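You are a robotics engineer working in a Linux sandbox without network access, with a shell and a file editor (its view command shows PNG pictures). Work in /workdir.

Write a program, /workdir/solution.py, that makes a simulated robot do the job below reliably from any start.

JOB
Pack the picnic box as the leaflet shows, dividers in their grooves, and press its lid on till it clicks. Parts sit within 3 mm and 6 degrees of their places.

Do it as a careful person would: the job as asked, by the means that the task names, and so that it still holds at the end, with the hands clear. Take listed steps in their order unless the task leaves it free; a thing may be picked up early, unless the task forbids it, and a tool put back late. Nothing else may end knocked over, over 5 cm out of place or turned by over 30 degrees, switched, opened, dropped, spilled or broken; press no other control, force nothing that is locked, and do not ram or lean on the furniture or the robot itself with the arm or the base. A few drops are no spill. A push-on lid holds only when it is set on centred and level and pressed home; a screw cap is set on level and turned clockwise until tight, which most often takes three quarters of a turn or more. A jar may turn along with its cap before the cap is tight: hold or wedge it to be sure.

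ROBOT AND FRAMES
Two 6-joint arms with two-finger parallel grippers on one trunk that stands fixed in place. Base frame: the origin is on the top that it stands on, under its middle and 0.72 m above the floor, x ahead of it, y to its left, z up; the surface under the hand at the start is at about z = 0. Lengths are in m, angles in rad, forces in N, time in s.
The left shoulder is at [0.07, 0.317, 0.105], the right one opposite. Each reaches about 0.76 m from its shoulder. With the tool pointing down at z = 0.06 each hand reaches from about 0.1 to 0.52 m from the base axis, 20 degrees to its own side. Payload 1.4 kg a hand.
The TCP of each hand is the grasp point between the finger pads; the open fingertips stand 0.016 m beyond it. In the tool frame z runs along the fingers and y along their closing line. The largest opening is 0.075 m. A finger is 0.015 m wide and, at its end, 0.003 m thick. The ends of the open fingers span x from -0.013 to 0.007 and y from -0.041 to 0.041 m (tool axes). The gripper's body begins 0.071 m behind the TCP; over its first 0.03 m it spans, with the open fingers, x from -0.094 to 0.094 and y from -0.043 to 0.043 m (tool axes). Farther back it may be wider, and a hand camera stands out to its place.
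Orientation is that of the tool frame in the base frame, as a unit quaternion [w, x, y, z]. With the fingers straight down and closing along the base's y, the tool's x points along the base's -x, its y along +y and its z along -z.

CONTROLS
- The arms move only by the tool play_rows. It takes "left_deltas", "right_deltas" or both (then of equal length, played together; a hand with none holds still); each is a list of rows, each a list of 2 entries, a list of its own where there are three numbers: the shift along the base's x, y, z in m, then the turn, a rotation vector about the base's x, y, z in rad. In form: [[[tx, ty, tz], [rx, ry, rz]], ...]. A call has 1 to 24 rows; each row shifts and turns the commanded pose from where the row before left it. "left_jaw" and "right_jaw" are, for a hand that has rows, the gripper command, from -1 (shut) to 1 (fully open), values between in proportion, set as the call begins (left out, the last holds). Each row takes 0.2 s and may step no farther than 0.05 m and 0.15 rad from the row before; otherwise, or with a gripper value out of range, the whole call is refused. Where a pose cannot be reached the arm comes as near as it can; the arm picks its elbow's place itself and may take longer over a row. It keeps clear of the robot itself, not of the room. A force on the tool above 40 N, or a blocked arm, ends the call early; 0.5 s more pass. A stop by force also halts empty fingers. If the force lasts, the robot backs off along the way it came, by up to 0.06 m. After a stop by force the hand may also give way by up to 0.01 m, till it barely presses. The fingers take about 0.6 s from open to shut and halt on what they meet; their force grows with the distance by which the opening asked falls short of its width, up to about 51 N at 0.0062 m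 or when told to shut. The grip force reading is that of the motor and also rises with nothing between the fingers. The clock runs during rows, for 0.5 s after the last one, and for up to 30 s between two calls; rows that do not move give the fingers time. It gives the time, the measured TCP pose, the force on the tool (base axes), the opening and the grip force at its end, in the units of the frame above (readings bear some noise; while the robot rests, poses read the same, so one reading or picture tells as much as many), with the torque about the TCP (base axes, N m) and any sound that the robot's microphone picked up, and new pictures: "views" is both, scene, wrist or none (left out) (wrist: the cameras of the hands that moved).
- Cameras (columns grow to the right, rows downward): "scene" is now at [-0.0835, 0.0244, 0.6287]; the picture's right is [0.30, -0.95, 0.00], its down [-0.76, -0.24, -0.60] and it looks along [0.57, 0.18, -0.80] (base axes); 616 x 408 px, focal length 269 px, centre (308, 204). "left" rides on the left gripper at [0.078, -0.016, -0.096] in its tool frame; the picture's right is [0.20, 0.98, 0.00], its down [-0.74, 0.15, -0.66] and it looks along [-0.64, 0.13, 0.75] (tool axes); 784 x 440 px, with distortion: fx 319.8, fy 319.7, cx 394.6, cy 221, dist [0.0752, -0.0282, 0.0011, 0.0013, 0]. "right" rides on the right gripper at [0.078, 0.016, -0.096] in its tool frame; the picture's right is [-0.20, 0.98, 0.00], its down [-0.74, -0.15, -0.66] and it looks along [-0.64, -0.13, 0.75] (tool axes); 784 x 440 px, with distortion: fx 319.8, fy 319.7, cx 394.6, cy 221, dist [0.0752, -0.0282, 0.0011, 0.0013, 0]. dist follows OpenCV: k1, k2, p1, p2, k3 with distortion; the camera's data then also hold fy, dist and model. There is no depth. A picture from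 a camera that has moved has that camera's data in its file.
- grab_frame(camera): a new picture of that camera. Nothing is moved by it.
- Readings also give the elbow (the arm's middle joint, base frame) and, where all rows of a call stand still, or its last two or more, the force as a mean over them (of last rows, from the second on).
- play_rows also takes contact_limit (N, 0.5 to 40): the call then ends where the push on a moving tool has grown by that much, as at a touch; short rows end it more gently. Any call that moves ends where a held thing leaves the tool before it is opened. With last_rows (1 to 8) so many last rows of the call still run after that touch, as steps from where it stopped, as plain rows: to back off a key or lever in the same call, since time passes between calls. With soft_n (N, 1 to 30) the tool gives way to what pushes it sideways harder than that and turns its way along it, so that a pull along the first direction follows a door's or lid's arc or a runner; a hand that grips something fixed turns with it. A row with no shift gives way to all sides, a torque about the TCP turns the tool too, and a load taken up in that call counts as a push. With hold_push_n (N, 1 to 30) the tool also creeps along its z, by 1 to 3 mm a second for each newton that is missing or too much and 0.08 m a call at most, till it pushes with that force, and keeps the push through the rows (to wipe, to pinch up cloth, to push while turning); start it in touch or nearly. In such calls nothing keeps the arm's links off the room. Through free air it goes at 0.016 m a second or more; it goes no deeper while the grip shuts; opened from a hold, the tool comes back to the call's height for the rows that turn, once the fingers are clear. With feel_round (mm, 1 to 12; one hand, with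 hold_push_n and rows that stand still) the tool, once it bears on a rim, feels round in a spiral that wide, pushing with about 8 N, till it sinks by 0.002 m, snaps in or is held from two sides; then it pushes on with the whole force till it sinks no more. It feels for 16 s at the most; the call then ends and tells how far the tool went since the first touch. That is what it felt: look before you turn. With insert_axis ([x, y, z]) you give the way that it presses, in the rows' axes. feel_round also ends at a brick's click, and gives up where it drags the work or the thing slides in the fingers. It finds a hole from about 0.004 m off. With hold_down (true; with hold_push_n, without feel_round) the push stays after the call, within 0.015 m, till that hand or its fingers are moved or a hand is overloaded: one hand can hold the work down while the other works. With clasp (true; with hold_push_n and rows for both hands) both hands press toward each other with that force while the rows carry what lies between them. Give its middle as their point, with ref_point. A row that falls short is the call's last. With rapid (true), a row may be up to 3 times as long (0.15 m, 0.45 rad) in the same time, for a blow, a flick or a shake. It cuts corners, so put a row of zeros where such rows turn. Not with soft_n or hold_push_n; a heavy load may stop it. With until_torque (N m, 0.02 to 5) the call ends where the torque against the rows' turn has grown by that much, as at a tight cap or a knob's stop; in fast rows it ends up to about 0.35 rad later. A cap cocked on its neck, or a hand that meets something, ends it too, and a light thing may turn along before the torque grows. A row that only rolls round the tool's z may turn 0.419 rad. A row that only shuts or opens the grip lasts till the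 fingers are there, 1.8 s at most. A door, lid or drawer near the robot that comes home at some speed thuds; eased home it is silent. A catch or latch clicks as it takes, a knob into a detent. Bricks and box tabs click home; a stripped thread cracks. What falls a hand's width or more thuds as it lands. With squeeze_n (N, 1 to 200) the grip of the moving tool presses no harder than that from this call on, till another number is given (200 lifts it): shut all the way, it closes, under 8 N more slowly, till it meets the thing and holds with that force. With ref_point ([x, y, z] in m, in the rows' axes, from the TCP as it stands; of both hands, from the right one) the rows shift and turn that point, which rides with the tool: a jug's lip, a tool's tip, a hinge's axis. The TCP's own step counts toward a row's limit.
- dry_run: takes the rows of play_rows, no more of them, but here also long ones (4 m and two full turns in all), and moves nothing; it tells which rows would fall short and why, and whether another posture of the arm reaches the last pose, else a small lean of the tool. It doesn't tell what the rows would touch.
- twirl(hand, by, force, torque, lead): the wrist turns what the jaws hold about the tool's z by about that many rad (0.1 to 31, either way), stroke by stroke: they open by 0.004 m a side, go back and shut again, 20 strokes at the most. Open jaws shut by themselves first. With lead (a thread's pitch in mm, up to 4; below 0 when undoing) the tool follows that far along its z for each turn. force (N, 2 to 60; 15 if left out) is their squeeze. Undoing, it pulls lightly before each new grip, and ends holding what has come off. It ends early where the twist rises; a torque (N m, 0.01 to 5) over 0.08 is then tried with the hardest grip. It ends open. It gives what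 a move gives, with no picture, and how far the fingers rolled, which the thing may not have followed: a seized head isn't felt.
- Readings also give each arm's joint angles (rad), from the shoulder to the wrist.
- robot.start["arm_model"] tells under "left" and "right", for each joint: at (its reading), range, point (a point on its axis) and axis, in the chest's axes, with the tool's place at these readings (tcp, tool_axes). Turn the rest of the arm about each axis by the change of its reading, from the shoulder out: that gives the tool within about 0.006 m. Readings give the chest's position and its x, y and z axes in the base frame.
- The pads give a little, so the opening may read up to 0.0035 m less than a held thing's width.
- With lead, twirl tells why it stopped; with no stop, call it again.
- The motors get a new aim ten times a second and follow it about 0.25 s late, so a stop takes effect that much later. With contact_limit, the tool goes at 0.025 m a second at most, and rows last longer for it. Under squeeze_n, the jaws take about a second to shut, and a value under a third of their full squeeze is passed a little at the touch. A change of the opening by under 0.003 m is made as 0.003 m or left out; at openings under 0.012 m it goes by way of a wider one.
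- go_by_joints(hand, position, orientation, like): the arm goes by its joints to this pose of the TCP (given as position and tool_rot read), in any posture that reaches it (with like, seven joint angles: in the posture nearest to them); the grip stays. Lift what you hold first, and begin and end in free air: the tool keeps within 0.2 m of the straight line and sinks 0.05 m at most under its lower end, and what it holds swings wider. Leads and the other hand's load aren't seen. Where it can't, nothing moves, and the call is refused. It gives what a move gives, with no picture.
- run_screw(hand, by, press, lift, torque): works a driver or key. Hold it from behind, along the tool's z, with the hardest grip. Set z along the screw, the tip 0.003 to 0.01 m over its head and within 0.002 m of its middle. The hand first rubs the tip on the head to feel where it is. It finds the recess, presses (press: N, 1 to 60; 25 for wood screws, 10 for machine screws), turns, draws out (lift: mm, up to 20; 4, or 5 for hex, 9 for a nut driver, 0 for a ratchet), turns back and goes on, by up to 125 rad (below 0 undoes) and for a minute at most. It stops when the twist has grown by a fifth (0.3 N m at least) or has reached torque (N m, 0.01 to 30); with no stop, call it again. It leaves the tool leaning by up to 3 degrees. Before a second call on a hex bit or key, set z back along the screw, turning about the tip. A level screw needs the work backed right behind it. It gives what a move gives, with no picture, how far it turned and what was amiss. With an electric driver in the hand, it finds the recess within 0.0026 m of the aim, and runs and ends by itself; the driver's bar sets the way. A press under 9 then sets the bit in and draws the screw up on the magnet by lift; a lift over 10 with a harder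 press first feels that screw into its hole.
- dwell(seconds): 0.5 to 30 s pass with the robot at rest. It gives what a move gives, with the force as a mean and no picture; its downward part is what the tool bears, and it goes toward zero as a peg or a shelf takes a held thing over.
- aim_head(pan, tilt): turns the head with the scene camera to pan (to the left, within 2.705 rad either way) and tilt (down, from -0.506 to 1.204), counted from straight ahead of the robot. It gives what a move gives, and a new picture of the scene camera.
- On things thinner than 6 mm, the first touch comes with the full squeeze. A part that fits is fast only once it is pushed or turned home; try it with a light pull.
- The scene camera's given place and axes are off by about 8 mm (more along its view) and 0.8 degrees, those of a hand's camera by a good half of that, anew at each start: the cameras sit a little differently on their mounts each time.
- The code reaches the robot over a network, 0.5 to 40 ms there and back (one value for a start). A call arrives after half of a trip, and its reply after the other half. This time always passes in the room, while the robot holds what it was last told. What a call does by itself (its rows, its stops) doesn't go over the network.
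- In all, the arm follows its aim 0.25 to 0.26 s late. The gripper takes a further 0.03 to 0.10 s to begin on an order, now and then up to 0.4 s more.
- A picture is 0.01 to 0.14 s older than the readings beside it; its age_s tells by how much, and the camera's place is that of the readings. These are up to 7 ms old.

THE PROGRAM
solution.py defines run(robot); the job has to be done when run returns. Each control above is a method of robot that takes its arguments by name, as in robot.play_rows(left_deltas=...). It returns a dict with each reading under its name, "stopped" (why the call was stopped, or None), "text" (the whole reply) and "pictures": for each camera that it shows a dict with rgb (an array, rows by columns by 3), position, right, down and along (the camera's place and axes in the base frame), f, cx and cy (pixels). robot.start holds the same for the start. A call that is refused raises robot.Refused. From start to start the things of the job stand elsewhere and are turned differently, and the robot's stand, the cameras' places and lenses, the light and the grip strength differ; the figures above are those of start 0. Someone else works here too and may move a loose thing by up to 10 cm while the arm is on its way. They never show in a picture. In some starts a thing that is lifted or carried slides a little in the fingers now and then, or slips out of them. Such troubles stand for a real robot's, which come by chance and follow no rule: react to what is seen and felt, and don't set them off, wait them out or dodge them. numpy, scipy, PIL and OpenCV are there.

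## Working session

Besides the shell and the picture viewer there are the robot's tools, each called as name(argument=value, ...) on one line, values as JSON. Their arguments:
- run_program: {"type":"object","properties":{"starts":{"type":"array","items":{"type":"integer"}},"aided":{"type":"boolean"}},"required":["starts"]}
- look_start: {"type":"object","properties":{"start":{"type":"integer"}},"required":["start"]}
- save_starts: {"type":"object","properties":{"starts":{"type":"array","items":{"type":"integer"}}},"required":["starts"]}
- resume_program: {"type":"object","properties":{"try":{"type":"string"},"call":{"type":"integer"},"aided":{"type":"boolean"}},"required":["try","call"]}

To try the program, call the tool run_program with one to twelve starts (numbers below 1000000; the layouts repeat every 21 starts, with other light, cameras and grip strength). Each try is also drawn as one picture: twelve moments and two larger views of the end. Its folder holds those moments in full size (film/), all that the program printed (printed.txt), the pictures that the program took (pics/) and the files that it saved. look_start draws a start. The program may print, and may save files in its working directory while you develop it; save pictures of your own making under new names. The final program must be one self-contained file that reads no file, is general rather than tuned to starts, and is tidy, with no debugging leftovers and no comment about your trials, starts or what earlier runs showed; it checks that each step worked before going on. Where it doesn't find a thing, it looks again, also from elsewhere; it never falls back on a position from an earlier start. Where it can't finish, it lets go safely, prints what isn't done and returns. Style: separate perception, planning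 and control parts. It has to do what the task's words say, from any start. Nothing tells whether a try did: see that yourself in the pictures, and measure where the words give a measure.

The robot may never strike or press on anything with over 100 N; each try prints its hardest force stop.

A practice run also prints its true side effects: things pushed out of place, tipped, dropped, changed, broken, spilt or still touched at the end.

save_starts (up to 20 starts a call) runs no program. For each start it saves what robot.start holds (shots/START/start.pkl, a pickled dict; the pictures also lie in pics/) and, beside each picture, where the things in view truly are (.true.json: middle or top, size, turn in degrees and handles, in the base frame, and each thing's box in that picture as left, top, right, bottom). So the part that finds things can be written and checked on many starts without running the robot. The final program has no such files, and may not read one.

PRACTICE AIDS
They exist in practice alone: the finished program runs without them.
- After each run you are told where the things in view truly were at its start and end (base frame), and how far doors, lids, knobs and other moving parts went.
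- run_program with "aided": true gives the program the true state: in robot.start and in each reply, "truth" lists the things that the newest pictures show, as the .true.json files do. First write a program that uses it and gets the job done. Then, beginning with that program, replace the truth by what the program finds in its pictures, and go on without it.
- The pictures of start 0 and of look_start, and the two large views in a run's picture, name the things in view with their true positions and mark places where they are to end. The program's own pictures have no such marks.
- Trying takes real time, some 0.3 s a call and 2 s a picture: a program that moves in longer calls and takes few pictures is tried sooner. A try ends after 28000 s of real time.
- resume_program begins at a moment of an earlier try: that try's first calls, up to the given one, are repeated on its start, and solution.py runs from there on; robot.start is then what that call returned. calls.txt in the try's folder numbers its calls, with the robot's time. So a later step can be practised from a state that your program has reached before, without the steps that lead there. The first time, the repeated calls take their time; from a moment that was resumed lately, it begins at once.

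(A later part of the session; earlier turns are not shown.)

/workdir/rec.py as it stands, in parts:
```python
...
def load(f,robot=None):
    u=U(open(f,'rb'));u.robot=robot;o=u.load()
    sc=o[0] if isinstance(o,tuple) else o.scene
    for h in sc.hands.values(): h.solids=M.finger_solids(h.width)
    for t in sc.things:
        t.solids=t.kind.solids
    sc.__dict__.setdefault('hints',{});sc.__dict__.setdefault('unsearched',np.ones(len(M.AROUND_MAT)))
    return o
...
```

```bash
cd /workdir; cat > e.py <<'E'
import pickle,sys,numpy as np
from collections import OrderedDict
for s in (5,10,11,14,18,7):
    out=pickle.load(open(f'runs/027_start{s}/exp.pkl','rb'))
    g=OrderedDict()
    for x in out: g.setdefault(x[1],[]).append(x)
    for k,v in g.items():
        print(s,v[0][0],v[0][3],v[0][8],len(v))
        print('   ',' '.join('%s%.1f/%.1f%s'%(x[8][1]+':',x[6][0],x[6][1],'*' if x[6][2] else '')+('>%.1f/%.1f'%(x[7][0],x[7][1]) if abs(x[7][0]-x[6][0])>0.7 else '') for x in v))
E
python3 e.py
```

```text
5 roll 35.8 P1 24
    1:33.3/11.9 2:32.2/1.1 1:32.2/0.8 4:30.4/8.2>29.0/3.1 1:32.2/1.0 2:33.3/1.0 1:33.6/0.5 4:29.6/4.1 1:33.6/0.2 2:31.9/1.6 1:31.3/1.3 4:31.0/2.8 1:31.3/1.8 2:31.6/1.0 1:31.6/0.7 4:27.8/7.2 1:31.9/0.7 2:33.1/1.0 1:32.2/1.0 4:29.9/9.2>29.0/3.5 1:32.2/0.3 2:32.2/0.5 1:32.5/0.6 4:29.3/3.9
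5 roll 35.8 P3 24
    3:32.5/1.8 3:32.5/1.7* 3:32.8/1.4* 3:32.5/1.9* 3:33.6/1.0* 3:32.8/0.2 3:33.9/0.1 3:33.9/0.0 3:32.8/0.7 3:33.9/0.2 3:33.1/0.5 3:33.1/0.3 3:33.9/0.1 3:33.1/0.8 3:33.1/0.3 3:33.1/0.6 3:33.3/0.0 3:33.3/0.6 3:33.3/0.1 3:33.3/0.0 3:33.3/0.1 3:33.3/0.0 3:33.3/0.1 3:33.3/0.1
5 roll 35.8 P1 24
    1:32.8/8.2>31.9/2.1 2:29.9/6.1* 1:26.4/5.3 4:27.8/6.3>27.0/3.3 1:30.4/1.2 2:29.9/2.4 1:29.6/8.9>23.2/17.0 4:27.3/1.7 1:27.8/1.3 2:31.6/0.1 1:27.8/1.8 4:25.5/6.8 1:28.1/1.2 2:31.0/0.1 1:28.4/2.3 4:25.5/4.8 1:28.4/1.3 2:31.3/0.1 1:27.8/2.1 4:25.5/3.9 1:27.0/2.7 2:29.9/0.0 1:27.3/2.6 4:27.5/1.9
5 roll 35.8 P1 24
    1:34.8/1.1 2:31.0/2.5* 1:35.1/0.9 4:32.5/1.5 1:33.1/2.1 2:33.3/2.3 1:32.8/1.9 4:33.1/2.7 1:33.6/1.7 2:33.9/1.2 1:33.6/2.5 4:32.2/2.2 1:34.8/1.2 2:34.2/3.0 1:31.9/3.3 4:33.1/2.2 1:34.5/1.5 2:34.8/1.6 1:35.1/2.1 4:32.5/1.4 1:33.9/1.5 2:35.4/1.3 1:32.8/2.5 4:33.1/2.1
5 pink cake 29.8 P3 24
    3:26.4/1.4* 3:21.5/6.4*>27.0/0.1 3:27.0/0.0 3:27.8/0.0 3:27.0/0.1 3:27.0/0.1 3:28.1/0.0 3:27.0/0.1 3:27.0/0.1 3:28.1/0.2 3:27.0/0.1 3:27.0/0.0 3:28.1/0.0 3:27.0/0.0 3:27.0/0.1 3:28.1/0.1 3:27.0/0.1 3:27.0/0.0 3:28.1/0.1 3:27.0/0.1 3:27.0/0.2 3:28.1/0.0 3:27.0/0.1 3:27.0/0.0
5 green cake 29.8 P1 24
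    1:27.3/1.2 2:26.1/4.1 1:27.0/1.7 4:26.7/1.5 1:27.0/1.3 2:28.1/1.1 1:27.3/1.2 4:23.8/6.6 1:27.8/1.2 2:27.8/0.5 1:28.1/1.3 4:25.8/7.9>24.9/2.9 1:28.1/1.8 2:28.1/0.5 1:28.1/0.7 4:25.2/3.4 1:26.4/6.5>25.5/2.5 2:27.0/1.3 1:26.1/5.6 4:25.5/4.2 1:26.4/4.8 2:27.0/0.9 1:27.3/1.6 4:26.7/1.5
5 omelette 42.2 P1 24
    1:36.5/2.9 2:39.7/0.9 1:39.1/1.2 4:36.8/3.7 1:39.1/0.8 2:39.4/1.0 1:39.7/0.8 4:37.1/6.5 1:39.7/0.8 2:39.7/1.0 1:40.0/0.9 4:36.8/4.4 1:40.9/0.7 2:40.9/1.2 1:40.9/0.6 4:36.8/2.9 1:40.9/0.5 2:41.2/0.4 1:39.7/7.0 4:38.0/2.9 1:37.4/2.2 2:37.1/2.1* 1:39.4/1.0 4:37.7/8.2>36.2/3.3
5 omelette 42.2 P3 24
    3:38.3/1.5 3:39.7/1.4 3:38.3/2.0* 3:38.3/2.2 3:39.4/1.4 3:38.0/1.6 3:40.0/0.0 3:40.6/0.0>39.7/1.8 3:39.4/0.4 3:39.7/0.6 3:40.0/0.6 3:40.3/0.1 3:40.3/0.0 3:39.4/1.0 3:39.7/0.1 3:39.7/0.5 3:40.0/0.6 3:39.1/1.2 3:40.3/0.2 3:40.3/0.1 3:39.4/0.3 3:39.7/0.6 3:39.7/0.5 3:39.1/0.2
10 roll 35.8 P1 24
    1:31.1/2.8 2:32.9/8.8>31.5/2.9 1:32.4/4.6 4:31.7/4.3 1:32.2/3.6 2:33.1/1.4 1:33.4/0.5 4:29.2/7.3 1:32.9/1.0 2:33.1/1.3 1:33.4/1.0 4:30.8/7.6>30.1/3.4 1:30.6/2.4 2:33.8/0.9 1:33.8/0.6 4:32.2/12.1 1:31.7/3.8 2:34.5/0.7 1:34.7/1.3 4:32.2/2.3 1:32.7/1.9 2:32.9/1.4 1:32.9/1.2 4:29.9/4.2
10 roll 35.8 P3 24
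    3:32.0/1.8 3:33.1/0.9* 3:31.5/2.1 3:33.8/0.8 3:32.0/1.2 3:33.1/0.9* 3:33.4/1.0 3:33.4/1.5 3:31.5/2.1 3:33.8/1.0 3:31.5/2.0 3:32.9/1.7 3:33.8/0.1 3:32.9/0.0 3:32.9/0.0 3:33.8/0.1 3:32.9/0.0 3:32.9/0.1 3:33.8/0.0 3:32.9/0.0 3:32.9/0.0 3:33.8/0.0 3:32.9/0.1 3:32.9/0.1
10 roll 35.8 P1 24
    1:30.8/3.5 2:30.6/2.8* 1:31.7/4.9 4:32.7/1.5 1:32.9/1.8 2:34.0/0.7 1:33.4/1.0 4:31.5/12.3>30.1/3.6 1:33.4/1.4 2:33.6/1.1 1:33.8/1.5 4:31.7/10.0>30.6/3.8 1:33.6/0.8 2:33.8/1.0 1:34.0/1.4 4:31.1/5.2 1:30.6/3.0 2:32.9/12.0>27.6/24.2 1:31.5/1.0 4:30.1/2.1 1:28.1/3.1 2:32.2/1.0>31.3/0.7 1:29.7/1.8 4:29.9/1.6
10 roll 35.8 P1 24
    1:33.1/1.5 2:32.9/10.2>31.7/2.8 1:30.1/5.0 4:32.2/7.1>31.5/2.3 1:32.4/4.5 2:33.1/1.5 1:33.4/1.8 4:29.7/5.9 1:33.6/1.6 2:33.8/0.5 1:33.4/7.7 4:29.9/6.5 1:33.8/1.4 2:33.8/0.5 1:34.0/1.0 4:31.5/7.2>30.6/3.5 1:30.6/6.5 2:35.2/0.8 1:33.4/0.6 4:32.9/2.0 1:30.8/2.9 2:32.9/1.3 1:35.2/1.5 4:32.4/1.7
10 pink cake 29.8 P3 24
    3:26.2/2.2* 3:27.4/1.3* 3:26.5/1.7* 3:27.6/0.5* 3:26.0/1.5* 3:26.0/1.8* 3:26.2/1.9* 3:27.4/0.6 3:26.0/2.2* 3:26.0/2.0 3:27.1/1.0* 3:26.2/1.6* 3:27.6/0.9* 3:26.0/1.9* 3:27.1/1.9* 3:27.4/0.4* 3:26.0/2.3* 3:27.1/1.2 3:27.4/1.2* 3:26.0/1.9* 3:27.1/0.9 3:27.4/1.1* 3:26.7/1.5* 3:26.9/1.8*
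10 green cake 29.8 P1 24
    1:27.1/1.3 2:26.2/4.9 1:25.1/9.9 4:24.4/3.9 1:27.4/0.9 2:26.5/1.1 1:23.2/6.2 4:25.5/2.0 1:27.6/0.3 2:27.4/0.2 1:25.8/1.7 4:24.6/4.8 1:27.6/0.6 2:26.5/1.2 1:25.8/2.4 4:26.0/1.1 1:26.2/1.3 2:25.5/1.3 1:26.9/1.5 4:26.0/0.8 1:26.2/1.3 2:26.5/1.3 1:26.7/0.6 4:25.1/7.1
10 omelette 42.2 P1 24
    1:41.6/2.5 2:42.1/1.4 1:39.3/2.5 4:41.9/2.5 1:40.3/2.2 2:39.8/2.3 1:42.1/0.9 4:39.3/2.6 1:40.0/3.1 2:40.5/2.5 1:40.9/3.1 4:40.3/3.4 1:40.7/2.8 2:40.9/2.0 1:41.4/2.8 4:40.9/2.1 1:42.1/0.8 2:41.4/2.6 1:41.9/2.6 4:39.3/3.4 1:41.9/2.4 2:40.3/2.7 1:39.8/3.3 4:42.1/1.3
10 omelette 42.2 P3 24
    3:40.0/0.6 3:38.0/2.4 3:39.1/1.2 3:38.9/1.4 3:40.0/0.0 3:39.3/0.9 3:40.3/0.0 3:39.3/0.9 3:39.8/1.3 3:39.8/1.3 3:39.8/1.2 3:39.1/1.0 3:40.0/0.1 3:40.0/0.1 3:39.3/1.4 3:40.3/0.0 3:39.6/1.4 3:39.6/1.1 3:39.8/0.5 3:39.8/0.6 3:39.1/1.0 3:40.0/0.0 3:40.0/0.0 3:39.3/1.4
11 roll 35.8 P1 24
    1:33.5/2.2 2:32.7/1.2 1:32.9/1.7 4:32.4/2.2 1:33.8/1.5 2:32.9/1.4 1:33.5/1.8 4:30.5/3.2 1:34.8/1.5 2:34.8/1.5 1:34.3/2.0 4:34.3/0.7 1:33.5/1.3 2:34.0/1.5 1:34.0/1.3 4:32.4/2.3 1:34.8/1.1 2:34.8/1.0 1:34.8/0.7 4:33.5/2.5 1:32.7/2.8 2:34.0/1.6 1:33.2/2.4 4:32.7/2.5
11 roll 35.8 P3 24
    3:34.0/1.2 3:32.9/1.0* 3:33.2/1.0 3:33.5/1.0* 3:33.8/0.8 3:32.7/1.2* 3:32.1/3.1 3:32.9/1.2* 3:33.2/0.9 3:33.5/0.9* 3:33.2/0.0 3:33.2/0.0 3:33.2/0.1 3:33.2/0.1 3:33.2/0.1 3:33.2/0.1 3:33.2/0.0 3:33.2/0.0 3:33.2/0.2 3:33.2/0.0 3:33.2/0.0 3:33.2/0.1 3:33.2/0.1 3:33.2/0.1
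11 roll 35.8 P1 24
    1:34.6/1.0 2:35.6/1.2 1:32.9/0.7 4:32.1/5.1 1:32.7/1.2 2:33.2/1.0 1:33.2/1.0 4:32.7/1.4 1:32.9/1.3 2:34.0/0.7 1:33.2/1.1 4:31.3/10.6>30.0/3.7 1:34.3/1.5 2:32.9/2.2 1:35.4/1.3 4:30.5/3.1 1:32.7/1.7 2:33.2/1.8 1:35.1/1.0 4:32.7/1.9 1:35.1/1.0 2:35.4/0.9 1:33.8/2.0 4:34.3/2.6
11 roll 35.8 P1 24
    1:33.5/11.4 2:33.8/10.2 1:29.7/2.5 4:30.0/1.2 1:27.5/1.0 2:30.0/1.8 1:31.3/1.4 4:28.4/10.8>27.0/4.4 1:30.2/0.7 2:30.5/1.0 1:30.5/1.0 4:29.2/10.5 1:29.4/1.3 2:29.7/1.9 1:30.8/1.1 4:27.8/6.1 1:29.7/1.3 2:29.4/1.4* 1:30.5/0.9 4:29.7/1.4 1:30.8/0.5 2:30.0/1.4 1:29.4/1.7 4:29.7/2.0
11 pink cake 29.8 P3 24
    3:26.5/4.9* 3:27.0/0.0 3:27.0/0.1 3:27.0/0.1 3:27.0/0.1 3:27.0/0.1 3:27.0/0.2 3:27.0/0.1 3:27.0/0.0 3:27.0/0.1 3:27.0/0.0 3:27.0/0.0 3:27.0/0.0 3:27.0/0.1 3:27.0/0.0 3:27.0/0.1 3:27.0/0.1 3:27.0/0.0 3:27.0/0.1 3:27.0/0.2 3:27.0/0.0 3:27.0/0.1 3:27.0/0.1 3:27.0/0.0
11 green cake 29.8 P1 24
    1:26.5/6.6>25.7/2.2 2:28.9/1.0 1:27.0/1.2 4:25.9/4.4 1:27.0/1.5 2:28.1/0.9 1:27.3/1.3 4:27.5/1.2 1:27.8/1.0 2:27.8/1.1 1:28.1/0.9 4:26.5/10.9 1:25.1/1.5 2:26.2/0.5 1:25.9/0.9 4:22.7/4.9 1:25.7/0.2 2:25.9/1.1 1:24.0/1.9 4:23.8/2.6 1:24.0/1.4 2:26.2/0.9 1:22.7/2.6 4:24.0/1.4
11 omelette 42.2 P1 24
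    1:41.3/0.7 2:41.3/1.7 1:41.6/2.5 4:39.4/2.3 1:39.7/1.9 2:42.1/0.6 1:39.4/2.4 4:35.9/3.4 1:40.2/1.4 2:40.5/1.9 1:39.7/1.2 4:40.0/0.8 1:40.5/2.2 2:40.8/1.8 1:41.3/1.0 4:39.4/1.5 1:41.6/1.1 2:40.8/1.9 1:41.3/1.4 4:41.6/2.1 1:41.8/2.1 2:42.1/1.9 1:39.4/1.8 4:40.5/1.5
11 omelette 42.2 P3 24
    3:40.2/1.9 3:38.6/2.0 3:38.1/1.8 3:40.2/0.0 3:39.7/1.9 3:40.5/0.0 3:40.0/1.8 3:40.8/0.1 3:37.5/1.7>40.5/0.1 3:39.7/1.9 3:40.8/0.1 3:40.2/0.0 3:39.7/0.2 3:39.7/0.0 3:39.7/0.0 3:39.7/0.0 3:39.7/0.1 3:39.7/0.0 3:39.7/0.2 3:39.7/0.1 3:39.7/0.0 3:39.7/0.1 3:39.7/0.1 3:39.7/0.0
14 roll 35.8 P1 24
    1:34.2/0.7 2:33.3/1.1 1:31.2/2.5 4:30.9/6.2 1:32.7/0.9 2:33.0/1.5 1:30.9/4.0 4:33.0/2.1 1:33.3/1.8 2:34.5/1.3 1:33.9/1.7 4:30.9/3.3 1:35.1/1.3 2:34.2/0.5 1:34.5/1.1 4:30.9/2.9 1:34.8/0.7 2:32.4/1.8 1:34.5/1.3 4:32.1/2.0 1:32.4/1.6 2:32.7/1.7 1:33.9/1.0 4:30.3/3.4
14 roll 35.8 P3 24
    3:33.3/1.2* 3:32.1/2.0* 3:32.1/2.7 3:32.4/1.5 3:32.1/1.6 3:31.8/2.3* 3:32.1/1.9 3:31.8/1.7* 3:33.0/1.2* 3:32.1/1.6 3:31.8/2.3* 3:33.3/0.0* 3:33.3/0.0 3:33.3/0.0 3:33.3/0.0 3:33.3/0.0 3:33.3/0.0 3:33.3/0.0 3:33.3/0.1 3:33.3/0.0 3:33.3/0.0 3:33.3/0.2 3:33.3/0.0 3:33.3/0.1
14 roll 35.8 P1 24
    1:34.5/0.3 2:31.8/2.3 1:30.9/5.6 4:32.7/1.9 1:33.9/1.1 2:33.3/1.9 1:34.5/0.3 4:30.0/6.0 1:34.5/1.2 2:33.9/0.7 1:33.9/0.5 4:32.1/8.7>30.6/3.0 1:34.8/1.0 2:33.9/0.7 1:34.2/1.1 4:30.6/3.6 1:34.8/1.1 2:35.1/0.5 1:35.1/0.8 4:32.4/1.1 1:33.0/2.2 2:33.6/2.6 1:33.0/2.7 4:33.3/1.8
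14 roll 35.8 P1 24
    1:34.5/0.6 2:33.0/1.5 1:35.1/0.6 4:32.7/2.7 1:33.0/1.0 2:34.2/0.6 1:33.3/1.0 4:29.7/7.0 1:33.6/0.9 2:33.6/1.3 1:33.9/0.6 4:32.4/1.9 1:33.6/0.4 2:33.9/0.8 1:33.9/0.8 4:30.9/4.5 1:33.0/1.8 2:31.8/4.4 1:33.0/9.1 4:30.9/1.8 1:32.1/1.0 2:32.1/0.7 1:30.0/3.4 4:30.9/1.3
14 pink cake 29.8 P3 24
    3:26.1/1.8* 3:25.8/1.6* 3:26.7/0.8* 3:27.9/0.0 3:27.0/0.0 3:27.0/0.1 3:27.9/0.2 3:27.0/0.0 3:27.0/0.1 3:27.9/0.0 3:27.0/0.1 3:27.0/0.0 3:27.9/0.0 3:27.0/0.0 3:27.0/0.0 3:27.9/0.1 3:27.0/0.1 3:27.0/0.1 3:27.9/0.2 3:27.0/0.0 3:27.0/0.0 3:27.9/0.1 3:27.0/0.0 3:27.0/0.2
14 green cake 29.8 P1 24
    1:27.6/9.2 2:24.6/3.5* 1:26.4/7.6>25.5/2.8 4:26.7/1.2 1:27.0/1.2 2:27.3/1.1 1:26.7/2.2 4:27.0/1.4 1:27.3/1.1 2:27.6/0.8 1:27.6/1.1 4:25.8/8.1>24.6/3.8 1:27.9/0.8 2:27.9/0.4 1:28.2/0.9 4:26.7/1.5 1:27.3/11.3 2:26.4/10.6 1:25.8/10.2 4:22.5/8.3 1:20.7/1.4 2:24.0/0.0 1:21.0/1.4 4:21.3/0.7
14 omelette 42.2 P1 24
    1:37.2/2.0 2:35.4/4.6* 1:39.6/1.3 4:38.7/7.5>37.8/7.3 1:38.7/1.5 2:39.0/1.1 1:35.1/3.3 4:36.0/3.7 1:39.6/1.1 2:37.2/1.2* 1:37.5/1.2 4:35.1/6.3 1:38.7/1.2 2:37.8/1.1* 1:38.1/0.9 4:35.4/5.4 1:38.1/1.1 2:39.3/0.6 1:38.4/1.3 4:34.5/3.6 1:39.6/0.0 2:39.0/1.0 1:37.5/1.4 4:36.9/1.1
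14 omelette 42.2 P3 24
    3:39.9/1.0 3:38.4/1.3 3:39.9/0.1>39.0/0.6 3:40.2/0.1 3:40.2/0.3 3:39.3/1.1 3:40.2/0.1 3:39.3/0.6 3:39.6/0.4 3:39.6/1.8 3:39.9/0.6 3:40.2/0.0 3:40.2/0.0 3:39.3/1.0 3:39.6/0.4 3:39.6/0.5 3:39.9/0.6 3:40.2/0.1 3:40.2/0.0 3:39.3/0.7 3:39.6/0.0 3:39.9/0.6 3:39.9/0.4 3:39.0/0.7
18 roll 35.8 P1 24
    1:35.0/0.8 2:31.5/3.1* 1:33.6/0.9 4:32.9/1.3 1:32.9/5.2>31.5/1.9 2:32.9/0.5 1:33.3/1.2 4:32.9/8.2 1:31.1/2.7 2:33.3/1.2 1:34.3/1.0 4:31.8/8.5>30.4/3.5 1:33.6/0.7 2:32.5/8.3>31.1/2.6 1:30.4/5.2 4:32.2/10.0>30.8/2.7 1:32.2/6.9>31.1/2.9 2:30.1/3.7* 1:32.5/6.4>31.5/1.9 4:31.8/4.1>31.1/2.8 1:33.3/0.6 2:32.5/1.1 1:32.9/0.4 4:29.4/7.4
18 roll 35.8 P3 24
    3:32.2/1.6 3:32.5/1.5 3:31.8/2.1* 3:32.2/1.5 3:31.8/1.0* 3:31.8/2.5* 3:32.2/1.8 3:25.5/10.9*>33.3/0.1 3:33.3/0.0 3:33.3/0.1 3:33.3/0.1 3:33.3/0.1 3:33.3/0.1 3:33.3/0.1 3:33.3/0.0 3:33.3/0.1 3:33.3/0.0 3:33.3/0.0 3:33.3/0.2 3:33.3/0.0 3:33.3/0.2 3:33.3/0.1 3:33.3/0.1 3:33.3/0.1
18 roll 35.8 P1 24
    1:32.9/6.7>31.8/2.2 2:33.3/1.6 1:32.5/6.2 4:32.9/1.5 1:33.3/11.2>29.0/26.6 2:30.4/1.8 1:27.3/4.0 4:27.6/7.8 1:30.4/0.5 2:30.4/0.8 1:30.4/0.7 4:29.0/10.3>27.6/3.9 1:30.4/0.6 2:31.8/1.3 1:31.1/3.1 4:28.3/4.4 1:29.4/1.4 2:30.4/4.6 1:31.8/0.7 4:29.0/1.7 1:30.4/0.7 2:30.4/0.9 1:29.7/0.7 4:26.2/6.2
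18 roll 35.8 P1 24
    1:29.7/13.7>28.3/6.4 2:33.6/1.0 1:32.9/1.2 4:31.8/4.7 1:31.8/2.4 2:33.9/0.9 1:33.3/1.5 4:31.1/3.1 1:33.3/1.1 2:33.6/0.8 1:33.9/1.2 4:31.5/7.7>30.4/2.9 1:33.6/0.5 2:34.7/1.0 1:31.8/2.6 4:33.3/1.1 1:34.3/0.3 2:33.3/9.6>32.2/8.6 1:32.9/1.4 4:31.8/4.6 1:32.2/2.7 2:31.8/3.3 1:32.9/1.8 4:33.3/1.2
18 pink cake 29.8 P3 24
    3:27.6/1.1* 3:25.9/2.7* 3:25.9/2.1* 3:26.2/1.9* 3:25.9/3.2* 3:25.9/2.4* 3:25.9/2.1 3:27.3/1.2* 3:25.5/2.6* 3:26.2/1.7 3:27.3/1.2* 3:25.5/2.2* 3:25.9/2.2 3:26.9/1.0* 3:25.5/2.5* 3:25.9/2.3 3:27.3/1.5* 3:25.5/2.3* 3:28.0/0.1 3:26.9/0.1 3:26.9/0.0 3:28.0/0.0 3:26.9/0.1 3:26.9/0.1
18 green cake 29.8 P1 24
    1:24.1/12.9>22.7/6.8 2:27.3/1.0 1:27.3/0.9 4:26.6/0.9 1:26.9/1.6 2:27.3/1.3 1:28.3/0.6 4:25.5/4.7 1:27.3/1.0 2:27.6/1.1 1:27.6/0.8 4:26.2/11.1>24.5/7.1 1:27.6/0.6 2:27.6/0.7 1:28.0/0.7 4:24.1/4.7 1:25.9/4.8 2:25.2/3.1* 1:27.6/1.0 4:26.9/1.9 1:26.2/7.5>25.5/3.2 2:26.6/0.9 1:26.9/1.9 4:27.3/0.9
18 omelette 42.2 P1 24
    1:39.5/0.7 2:41.6/0.4 1:42.0/1.5 4:35.3/4.3 1:41.6/1.2 2:42.0/0.8 1:39.2/1.3 4:39.5/1.1 1:39.9/1.5 2:40.3/1.9 1:40.6/1.3 4:40.9/1.2 1:40.3/2.1 2:40.3/1.4 1:40.6/1.7 4:40.9/2.0 1:40.9/1.0 2:41.3/0.7 1:41.3/0.5 4:41.6/1.5 1:42.0/1.4 2:39.5/2.0 1:39.5/1.6 4:42.0/1.3
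18 omelette 42.2 P3 24
    3:38.5/1.5 3:39.9/0.0 3:39.2/0.8 3:40.3/0.0 3:40.3/0.0 3:39.2/0.6 3:40.3/0.1 3:39.5/0.7 3:39.5/0.3 3:39.5/0.6 3:39.9/0.1 3:40.3/0.0 3:40.3/0.1 3:40.3/0.1 3:39.2/0.5 3:40.3/0.0 3:39.5/0.3 3:39.5/0.8 3:39.5/0.6 3:39.9/0.4 3:40.3/0.0 3:40.3/0.0 3:40.3/0.0 3:39.2/0.9
7 roll 35.8 P1 24
    1:31.6/4.1 2:32.8/0.7 1:34.7/1.1 4:32.4/1.9 1:33.5/0.9 2:33.5/0.9 1:33.9/1.2 4:30.8/13.0>29.3/5.2 1:34.3/0.5 2:34.7/1.0 1:33.9/0.9 4:32.4/2.3 1:32.8/1.5 2:34.7/1.0 1:33.9/0.8 4:30.0/3.6 1:35.1/0.1 2:35.5/1.0 1:32.8/1.1 4:32.8/1.2 1:35.1/0.7 2:35.5/1.3 1:33.5/1.1 4:30.4/4.7
7 roll 35.8 P3 24
    3:33.5/1.3 3:34.3/0.0>32.8/1.4 3:33.1/2.0 3:33.1/0.6 3:32.4/1.6* 3:32.8/0.0 3:33.9/0.1 3:32.8/0.3 3:32.8/0.0 3:33.9/0.0 3:32.8/0.4 3:33.1/0.2 3:33.9/0.1 3:33.1/0.0 3:33.1/0.1 3:33.9/0.0 3:33.1/0.0 3:33.1/0.0 3:33.9/0.1 3:33.1/0.0 3:33.1/0.0 3:33.9/0.0 3:33.1/0.1 3:33.1/0.1
7 roll 35.8 P1 24
    1:33.1/1.6 2:33.5/1.0 1:32.0/3.2 4:31.6/2.5 1:32.8/1.3 2:32.8/1.1 1:33.1/1.4 4:30.8/9.2>30.0/4.0 1:34.3/0.7 2:33.1/0.7 1:33.5/0.6 4:30.4/4.6 1:34.3/0.9 2:34.3/0.7 1:34.7/0.6 4:32.4/1.9 1:34.3/0.5 2:32.8/1.6 1:34.7/0.3 4:33.1/2.0 1:30.8/2.7 2:33.1/1.0 1:32.4/1.9 4:31.2/7.2>30.4/3.5
7 roll 35.8 P1 24
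    1:31.6/0.6 2:30.8/1.6 1:32.8/0.7 4:30.4/1.7 1:30.4/1.0 2:32.8/0.8 1:30.8/1.2 4:31.2/1.4 1:30.8/1.0 2:31.2/0.9 1:31.2/0.6 4:28.9/7.8>28.1/4.0 1:32.4/0.6 2:32.4/1.3 1:32.8/0.5 4:30.0/1.9 1:32.4/1.9 2:32.8/0.8 1:30.0/1.4 4:30.0/18.6>30.8/0.2 1:28.1/1.7 2:30.0/0.9 1:27.7/1.4 4:27.7/1.7
7 pink cake 29.8 P3 24
    3:26.1/1.7* 3:25.7/2.2* 3:26.9/1.1 3:27.3/0.7* 3:26.1/2.4* 3:25.7/2.4* 3:26.1/1.9* 3:27.3/0.8 3:26.1/1.4* 3:27.7/1.4* 3:25.7/2.2* 3:26.9/1.1* 3:26.1/1.6 3:27.3/1.5* 3:26.1/1.9* 3:27.7/0.7* 3:25.7/2.0* 3:27.3/0.8 3:27.3/0.8* 3:26.5/1.6* 3:26.1/2.0 3:27.3/1.6* 3:25.7/2.5 3:27.3/1.3*
7 green cake 29.8 P1 24
    1:26.1/4.3 2:28.9/0.5>29.6/0.2 1:26.9/1.5 4:25.7/3.7 1:26.9/1.9 2:28.1/0.9 1:28.1/0.7 4:27.3/1.4 1:27.7/0.7 2:27.7/0.7 1:27.7/0.4 4:25.4/6.8>24.6/3.9 1:28.9/0.4 2:28.5/0.9 1:28.5/0.1 4:25.7/6.6 1:26.9/2.8 2:24.2/3.5* 1:26.5/1.8 4:25.7/4.3 1:26.5/1.7 2:26.9/1.5 1:27.3/1.6 4:23.8/6.5
7 omelette 42.2 P1 24
    1:41.0/0.5 2:41.7/0.9 1:39.4/1.2 4:38.6/1.9 1:41.7/0.7 2:39.4/1.6 1:39.4/1.4 4:35.9/3.3 1:40.2/1.3 2:40.2/0.3 1:40.6/1.2 4:37.8/2.0 1:40.2/1.5 2:40.2/0.8 1:40.6/0.7 4:36.7/3.0 1:40.6/0.5 2:41.0/0.5 1:36.7/2.6 4:36.3/5.7 1:39.0/1.0 2:39.4/1.4 1:39.4/0.8 4:35.9/4.1
7 omelette 42.2 P3 24
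    3:39.8/1.2 3:38.2/1.3 3:38.6/0.8 3:39.8/0.5 3:39.8/0.2 3:39.8/0.1 3:39.8/0.0 3:39.8/0.2 3:39.8/0.1 3:39.8/0.0 3:39.8/0.1 3:39.8/0.0 3:39.8/0.0 3:39.8/0.1 3:39.8/0.1 3:39.8/0.0 3:39.8/0.0 3:39.8/0.0 3:39.8/0.1 3:39.8/0.0 3:39.8/0.0 3:39.8/0.1 3:39.8/0.0 3:39.8/0.2
```

```bash
cd /workdir; cat rec.py ld.py; ls runs/027_start5; tail -30 runs/027_start5/printed.txt
```

```text
"""dev recorder: logs calls, snapshots the scene before each observe, checkpoints the packer."""
import pickle,io,os,time,sys,numpy as np
import main as M,cv2
cv2.setNumThreads(1)
np.set_printoptions(linewidth=200,suppress=True,precision=1)
SHARED={n:v for n,v in vars(M).items() if isinstance(v,(M.Kind,M.Solid))}
for n,v in list(SHARED.items()):
    if isinstance(v,M.Kind):
        SHARED[n+'.solids']=v.solids
IDS={id(v):n for n,v in SHARED.items()}
class P(pickle.Pickler):
    def persistent_id(s,o):
        if id(o) in IDS: return IDS[id(o)]
        if isinstance(o,Rec): return 'robot'
        if isinstance(o,(M.Picture,M.Match)): return 'none'
class U(pickle.Unpickler):
    robot=None
    def persistent_load(s,k): return s.robot if k=='robot' else None if k=='none' else SHARED[k]
def save(o,f):
    with open(f,'wb') as h: P(h,4).dump(o)
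def load(f,robot=None):
    u=U(open(f,'rb'));u.robot=robot;o=u.load()
    sc=o[0] if isinstance(o,tuple) else o.scene
    for h in sc.hands.values(): h.solids=M.finger_solids(h.width)
    for t in sc.things:
        t.solids=t.kind.solids
    sc.__dict__.setdefault('hints',{});sc.__dict__.setdefault('unsearched',np.ones(len(M.AROUND_MAT)))
    return o
EVENTS=('take','leave','jostle','lose','refute')
class Abort(Exception): pass
class Rec:
    setbacks=0;limit=99;calls=99999
    def __init__(s,robot,n=0):
        s.r=robot;s.start=robot.start;s.Refused=robot.Refused;s.n=n;s.clock=0;s.depth=0;os.makedirs('snap',exist_ok=True);s.f=open('log.pkl','wb');s.truth=robot.start.get('truth');s.keep('start',{},robot.start)
    def keep(s,name,kw,r):
        q={k:v for k,v in r.items() if k!='pictures'};pickle.dump((s.n,name,kw,q),s.f);s.f.flush();s.clock=r.get('clock',s.clock);s.truth=r.get('truth',s.truth)
    def __getattr__(s,name):
        def call(**kw):
            r=getattr(s.r,name)(**kw);s.n+=1;s.keep(name,kw,r);return r
        return call
def install(rec):
    out=open('dev.txt','w');t0=time.time()
    def log(*a):
        print(f'{rec.n:4d} {rec.clock:6.1f} {time.time()-t0:5.0f}',*a,file=out,flush=True)
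        rec.setbacks+=a[0]=='SETBACK'
        if a[0]=='=== ' and (rec.setbacks>=rec.limit or rec.n>rec.calls): raise Abort
    M.log=log
    obs=M.Scene.observe
    def observe(sc,name,data):
        save((sc,name,data,rec.truth),f'snap/{rec.n:04d}{name[0]}.pkl');t=time.process_time();obs(sc,name,data)
        log('  look',name,f'{time.process_time()-t:.1f}s',' | '.join(f'{k[:16]} {m.support:.2f}/{m.count}' if m else k for k,m in sc.fits if m or k=='WIDE'))
    M.Scene.observe=observe
    for nm in EVENTS:
        def wrap(nm,f):
            def g(sc,*a):
                rec.depth+=1
                if rec.depth==1: pickle.dump((rec.n,'event',nm,[('T',sc.things.index(x)) if isinstance(x,M.Thing) else ('H',x.name) if isinstance(x,M.Hand) else ('V',x) for x in a]),rec.f)
                try: return f(sc,*a)
                finally: rec.depth-=1
            return g
        if hasattr(M.Scene,nm): setattr(M.Scene,nm,wrap(nm,getattr(M.Scene,nm)))
    def checkpoint(pk,thing):
        log('=== ',thing.kind.name);save(pk,f'snap/cp{rec.n:04d}.pkl')
    M.checkpoint=checkpoint
    return log
def start_no():
    import re
    for p in [os.getcwd()]+list(os.environ.values()):
        m=re.search(r'start(\d+)',p)
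        if m: return int(m[1])
def run(robot,resume=None,only=None,limit=9,calls=900):
    rec=Rec(robot,int(resume[-8:-4]) if resume else 0);rec.limit=limit;rec.calls=calls;log=install(rec)
    try:
        if resume:
            pk=load(resume,rec);pk.finish()
        elif only is not None:
            pk=M.Packer(rec);pk.reviewed=True;pk.reviews=9;M.Packer.review=lambda s: s.locate(s.scene.box)
            for t in pk.scene.parts: t.packed=not any(k in t.kind.name for k in only)
            pk.run()
        else: M.run(rec)
    except Abort: print('ABORT')
    finally: log('end')
import pickle,glob
def load(a):
    r,s=a.split('.');f=open(glob.glob(f'runs/{int(r):03d}_start{s}/log.pkl')[0],'rb');L=[]
    while True:
        try:e=pickle.load(f)
        except EOFError:break
        if e[1]!='event':L.append(e)
    return L
calls.txt
dev.txt
exp.pkl
film
film.png
log.pkl
pics
printed.txt
snap
solution.py
```

```bash
cd /workdir; cat > e.py <<'E'
from ld import *
L=load('27.5')
last=None
for n,name,kw,r in L:
    if 'truth' in r: last=r['truth']
print(type(last))
import json
for t in (last if isinstance(last,list) else last.items()): print(t)
k=0
for n,name,kw,r in L:
    if name=='play_rows' and r['stopped'] and k<2: print(r['text']);k+=1
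E
python3 e.py | cut -c1-900; for r in 023 024 026; do echo == $r; d=$(ls -d runs/${r}_* | head -1); sed -n '8,32p' $d/solution.py; done
```

```text
<class 'list'>
{'name': 'seaweed rice roll', 'centre': [0.221, 0.354, 0.021], 'size': [0.036, 0.036, 0.03], 'yaw': 21.0, 'tilt': 0, 'foot_top_z': [0.006, 0.036]}
{'name': 'long divider', 'centre': [0.445, -0.325, 0.026], 'size': [0.183, 0.003, 0.034], 'yaw': -90.0, 'tilt': 0, 'foot_top_z': [0.009, 0.043]}
{'name': 'short divider', 'centre': [0.405, -0.325, 0.026], 'size': [0.082, 0.003, 0.034], 'yaw': -90.0, 'tilt': 0, 'foot_top_z': [0.009, 0.043]}
{'name': 'sauce bottle', 'centre': [0.498, -0.394, 0.026], 'size': [0.021, 0.021, 0.039], 'yaw': -116.0, 'tilt': 0, 'foot_top_z': [0.006, 0.045]}
{'name': 'seaweed rice roll', 'centre': [0.183, 0.226, 0.018], 'size': [0.036, 0.036, 0.03], 'yaw': 85.0, 'tilt': 11, 'foot_top_z': [0.0, 0.036]}
{'name': 'seaweed rice roll', 'centre': [0.255, 0.211, 0.021], 'size': [0.036, 0.036, 0.03], 'yaw': -99.0, 'tilt': 0, 'foot_top_z': [0.006, 0.036]}
{'name': 'seaweed rice roll', 'centre': [0.101, -0.048, 0.015], 'size': [0.036, 0.036, 0.03], 'yaw': -164.0, 'tilt': 0, 'foot_top_z': [0.0, 0.03]}
{'name': 'fluted cup', 'centre': [0.092, 0.073, 0.011], 'size': [0.047, 0.045, 0.023], 'yaw': 175.0, 'tilt': 0, 'foot_top_z': [0.0, 0.023]}
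{'name': 'rice cake', 'centre': [0.214, -0.232, 0.022], 'size': [0.03, 0.03, 0.031], 'yaw': -10.0, 'tilt': 0, 'foot_top_z': [0.006, 0.037]}
{'name': 'fluted cup', 'centre': [0.105, -0.114, 0.011], 'size': [0.047, 0.045, 0.023], 'yaw': -135.0, 'tilt': 0, 'foot_top_z': [0.0, 0.023]}
{'name': 'rice cake', 'centre': [0.219, -0.304, 0.022], 'size': [0.03, 0.03, 0.031], 'yaw': -40.0, 'tilt': 0, 'foot_top_z': [0.006, 0.037]}
{'name': 'omelette slice', 'centre': [0.331, -0.31, 0.021], 'size': [0.019, 0.042, 0.029], 'yaw': 20.0, 'tilt': 0, 'foot_top_z': [0.006, 0.035]}
{'name': 'omelette slice', 'centre': [0.315, -0.446, 0.018], 'size': [0.019, 0.042, 0.029], 'yaw': 163.0, 'tilt': 10, 'foot_top_z': [0.0, 0.036]}
{'name': 'snap lid', 'centre': [0.385, 0.24, 0.031], 'size': [0.197, 0.145, 0.049], 'yaw': -90.0, 'tilt': 0, 'foot_top_z': [0.006, 0.055]}
{'name': 'teal class t-shirt', 'centre': [0.303, 0.534, 0.032], 'corners': [[0.232, 0.634, 0.004], [0.202, 0.585, 0.004], [0.35, 0.417, 0.008], [0.402, 0.49, 0.002]], 'top_z': 0.111, 'own_corners': [[0.224, 0.53, 0.001], [0.296, 0.538, 0.001], [0.352, 0.436, 0.001], [0.248, 0.611, 0.001]], 'lies_open': 0.21, 'neck': [0.387, 0.512, 0.005]}
{'name': 'picnic box', 'centre': [0.36, -0.102, 0.019], 'size': [0.19, 0.138, 0.026], 'yaw': -90.0, 'tilt': 0, 'foot_top_z': [0.006, 0.032]}
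clock: 141.4
left_position: [0.2182, 0.3531, 0.0284]
left_tool_rot: [0.231, 0.313, 0.917, -0.086]
left_wrist_force: [0.0, 0.8, 0.0]
left_mean force: [-0.05, 0.05, 0.27]
left_wrist_torque: [0.04, -0.03, 0.03]
left_grip_width: 0.0325
left_gripper_force: 1.7
left_joint angles: [-0.56, -0.492, 0.0, 2.583, 0.88, 1.101, -1.176]
left_elbow: [-0.029, 0.244, 0.3379]
right_position: [0.107, -0.0599, 0.0858]
right_tool_rot: [-0.045, 0.726, -0.682, -0.075]
right_wrist_force: [-0.4, 0.3, 0.0]
right_mean force: [0.05, 0.28, -0.22]
right_wrist_torque: [-0.02, -0.01, 0.0]
right_grip_width: 0.0484
right_gripper_force: 0.0
right_joint angles: [1.368, -0.075, 0.0, 2.039, 1.025, 1.491, -0.258]
right_elbow: [0.0599, -0.3, 0.368]
left joints allow a turn about the tool's z of: [0.873, -0.524]
chest position: [-0.0001, 0.0002, 0.105]
chest axes: [[1.0, 0.0, 0.0], [0.0, 1.0, 0.0], [0.0, 0.0, 1.0]]
head pan, tilt: [-0.045, 1.052]
stopped in row 1 (left hand): the held thing left the tool; the commanded pose is now the measured one
clock: 144.3
left_position: [0.2182, 0.353, 0.0283]
left_tool_rot: [0.231, 0.313, 0.917, -0.086]
left_wrist_force: [0.2, 0.8, -0.8]
left_mean force: [-0.08, 0.06, -0.04]
left_wrist_torque: [-0.03, 0.01, -0.01]
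left_grip_width: 0.0328
left_gripper_force: 1.4
left_joint angles: [-0.56, -0.492, 0.0, 2.583, 0.88, 1.101, -1.176]
left_elbow: [-0.029, 0.244, 0.3379]
right_position: [0.107, -0.0597, 0.0858]
right_tool_rot: [-0.045, 0.726, -0.682, -0.075]
right_wrist_force: [0.9, -1.2, 0.3]
right_mean force: [-0.09, -1.07, -0.38]
right_wrist_torque: [-0.02, -0.01, 0.0]
right_grip_width: 0.0484
right_gripper_force: 0.1
right_joint angles: [1.37, -0.075, 0.0, 2.037, 1.025, 1.491, -0.258]
right_elbow: [0.0599, -0.3, 0.368]
left joints allow a turn about the tool's z of: [0.873, -0.524]
chest position: [-0.0001, 0.0002, 0.105]
chest axes: [[1.0, 0.0, 0.0], [0.0, 1.0, 0.0], [0.0, 0.0, 1.0]]
head pan, tilt: [-0.045, 1.052]
stopped in row 1 (left hand): the held thing left the tool; the commanded pose is now the measured one
== 023
        h=arm.hand.name;R=arm.robot
        def go(w,n,**k):
            if w is not None: k[h+'_jaw']=2*w/.075-1
            r=R.play_rows(**{h+'_deltas':[[[0,0,0],[0,0,0]]]*n},**k)
            return (r[h+'_grip_width']*1e3,r[h+'_gripper_force'],bool(r['stopped']),r['clock'])
        S=[(1,None,0),(1,.0008,0),(1.5,None,0),(2,None,0),(2,.0008,0),(1,None,width-.005),(2,None,width-.005),(3,None,0)]
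        out=[]
        for k in range(7):
            for i,(sq,pre,ask) in enumerate(S):
                if k<4 and i>4: continue
                a=go(width+.008+.0007*k,1,squeeze_n=200)
                if pre: a=go(width+pre,1)
                b=go(ask,1,squeeze_n=sq);c=go(None,3)
                out.append((k,i,a,b,c));pickle.dump(out,open('exp.pkl','wb'))
        go(width+.016,2,squeeze_n=200)
        raise Done
    M.Arm.close=close
    try: rec.run(robot,only=['roll'],calls=120)
    except Done: pass
== 024
    M.Packer.pick=pick2
    def close(arm,width,squeeze):
        h=arm.hand.name;R=arm.robot;thing=cur[0]
        def go(w,n,**k):
            if w is not None: k[h+'_jaw']=2*w/.075-1
            r=R.play_rows(**{h+'_deltas':[[[0,0,0],[0,0,0]]]*n},**k)
            return (r[h+'_grip_width']*1e3,r[h+'_gripper_force'],bool(r['stopped']),r['clock'])
        D={'roll':(3.2,3.8,4.4),'cake':(5,6,7),'omelette':(3.4,4.2,5)}[thing.kind.name.split()[-1]]
        for k in range(13):
            t=width-D[k%3]*1e-3
            a=go(width+.007+.0004*k,1,squeeze_n=200)
            if k<9: a=go(t+.0037,1)
            b=go(t,1,squeeze_n=1);c=go(None,6)
            out.append((thing.kind.name,id(thing),k,width*1e3,t*1e3,a,b,c));pickle.dump(out,open('exp.pkl','wb'))
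        go(width+.012,2,squeeze_n=200)
        thing.packed=True
        raise M.Setback('x')
    M.Arm.close=close
    M.print=lambda *a:None
    M.Planner.next_part=lambda s: next((t for t in s.scene.parts if not t.packed),None)
    up=M.Packer.upcoming
    M.Packer.upcoming=lambda s: next((t for t in s.scene.parts if not t.packed and s.attempts[t]<3),None) if s.scene.box.sure else s.scene.box
    rec.run(robot,only=['roll','cake','omelette'],calls=600,limit=99)
== 026
    M.Packer.pick=pick2
    def close(arm,width,squeeze):
        h=arm.hand.name;R=arm.robot;thing=cur[0]
        def go(w,n,**k):
            if w is not None: k[h+'_jaw']=2*w/.075-1
            r=R.play_rows(**{h+'_deltas':[[[0,0,0],[0,0,0]]]*n},**k)
            return (r[h+'_grip_width']*1e3,r[h+'_gripper_force'],bool(r['stopped']),r['clock'])
        for k in range(16):
            t=width+(-.2,.3)[k%2]*1e-3+(.0004 if 'cake' in thing.kind.name else 0)
            a=go(width+.005+.0002*k,1,squeeze_n=200)
            a=go(t,1)
            b=go(0,1,squeeze_n=1)
            c=go(None,5) if k<10 else go(b[0]*1e-3+.0002,5,squeeze_n=200)
            out.append((thing.kind.name,id(thing),k,width*1e3,t*1e3,a,b,c));pickle.dump(out,open('exp.pkl','wb'))
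        go(width+.012,2,squeeze_n=200)
        thing.packed=True
        raise M.Setback('x')
    M.Arm.close=close
    M.print=lambda *a:None
    M.Planner.next_part=lambda s: next((t for t in s.scene.parts if not t.packed),None)
    up=M.Packer.upcoming
    M.Packer.upcoming=lambda s: next((t for t in s.scene.parts if not t.packed and s.attempts[t]<3),None) if s.scene.box.sure else s.scene.box
    rec.run(robot,only=['roll','cake','omelette'],calls=700,limit=99)
```

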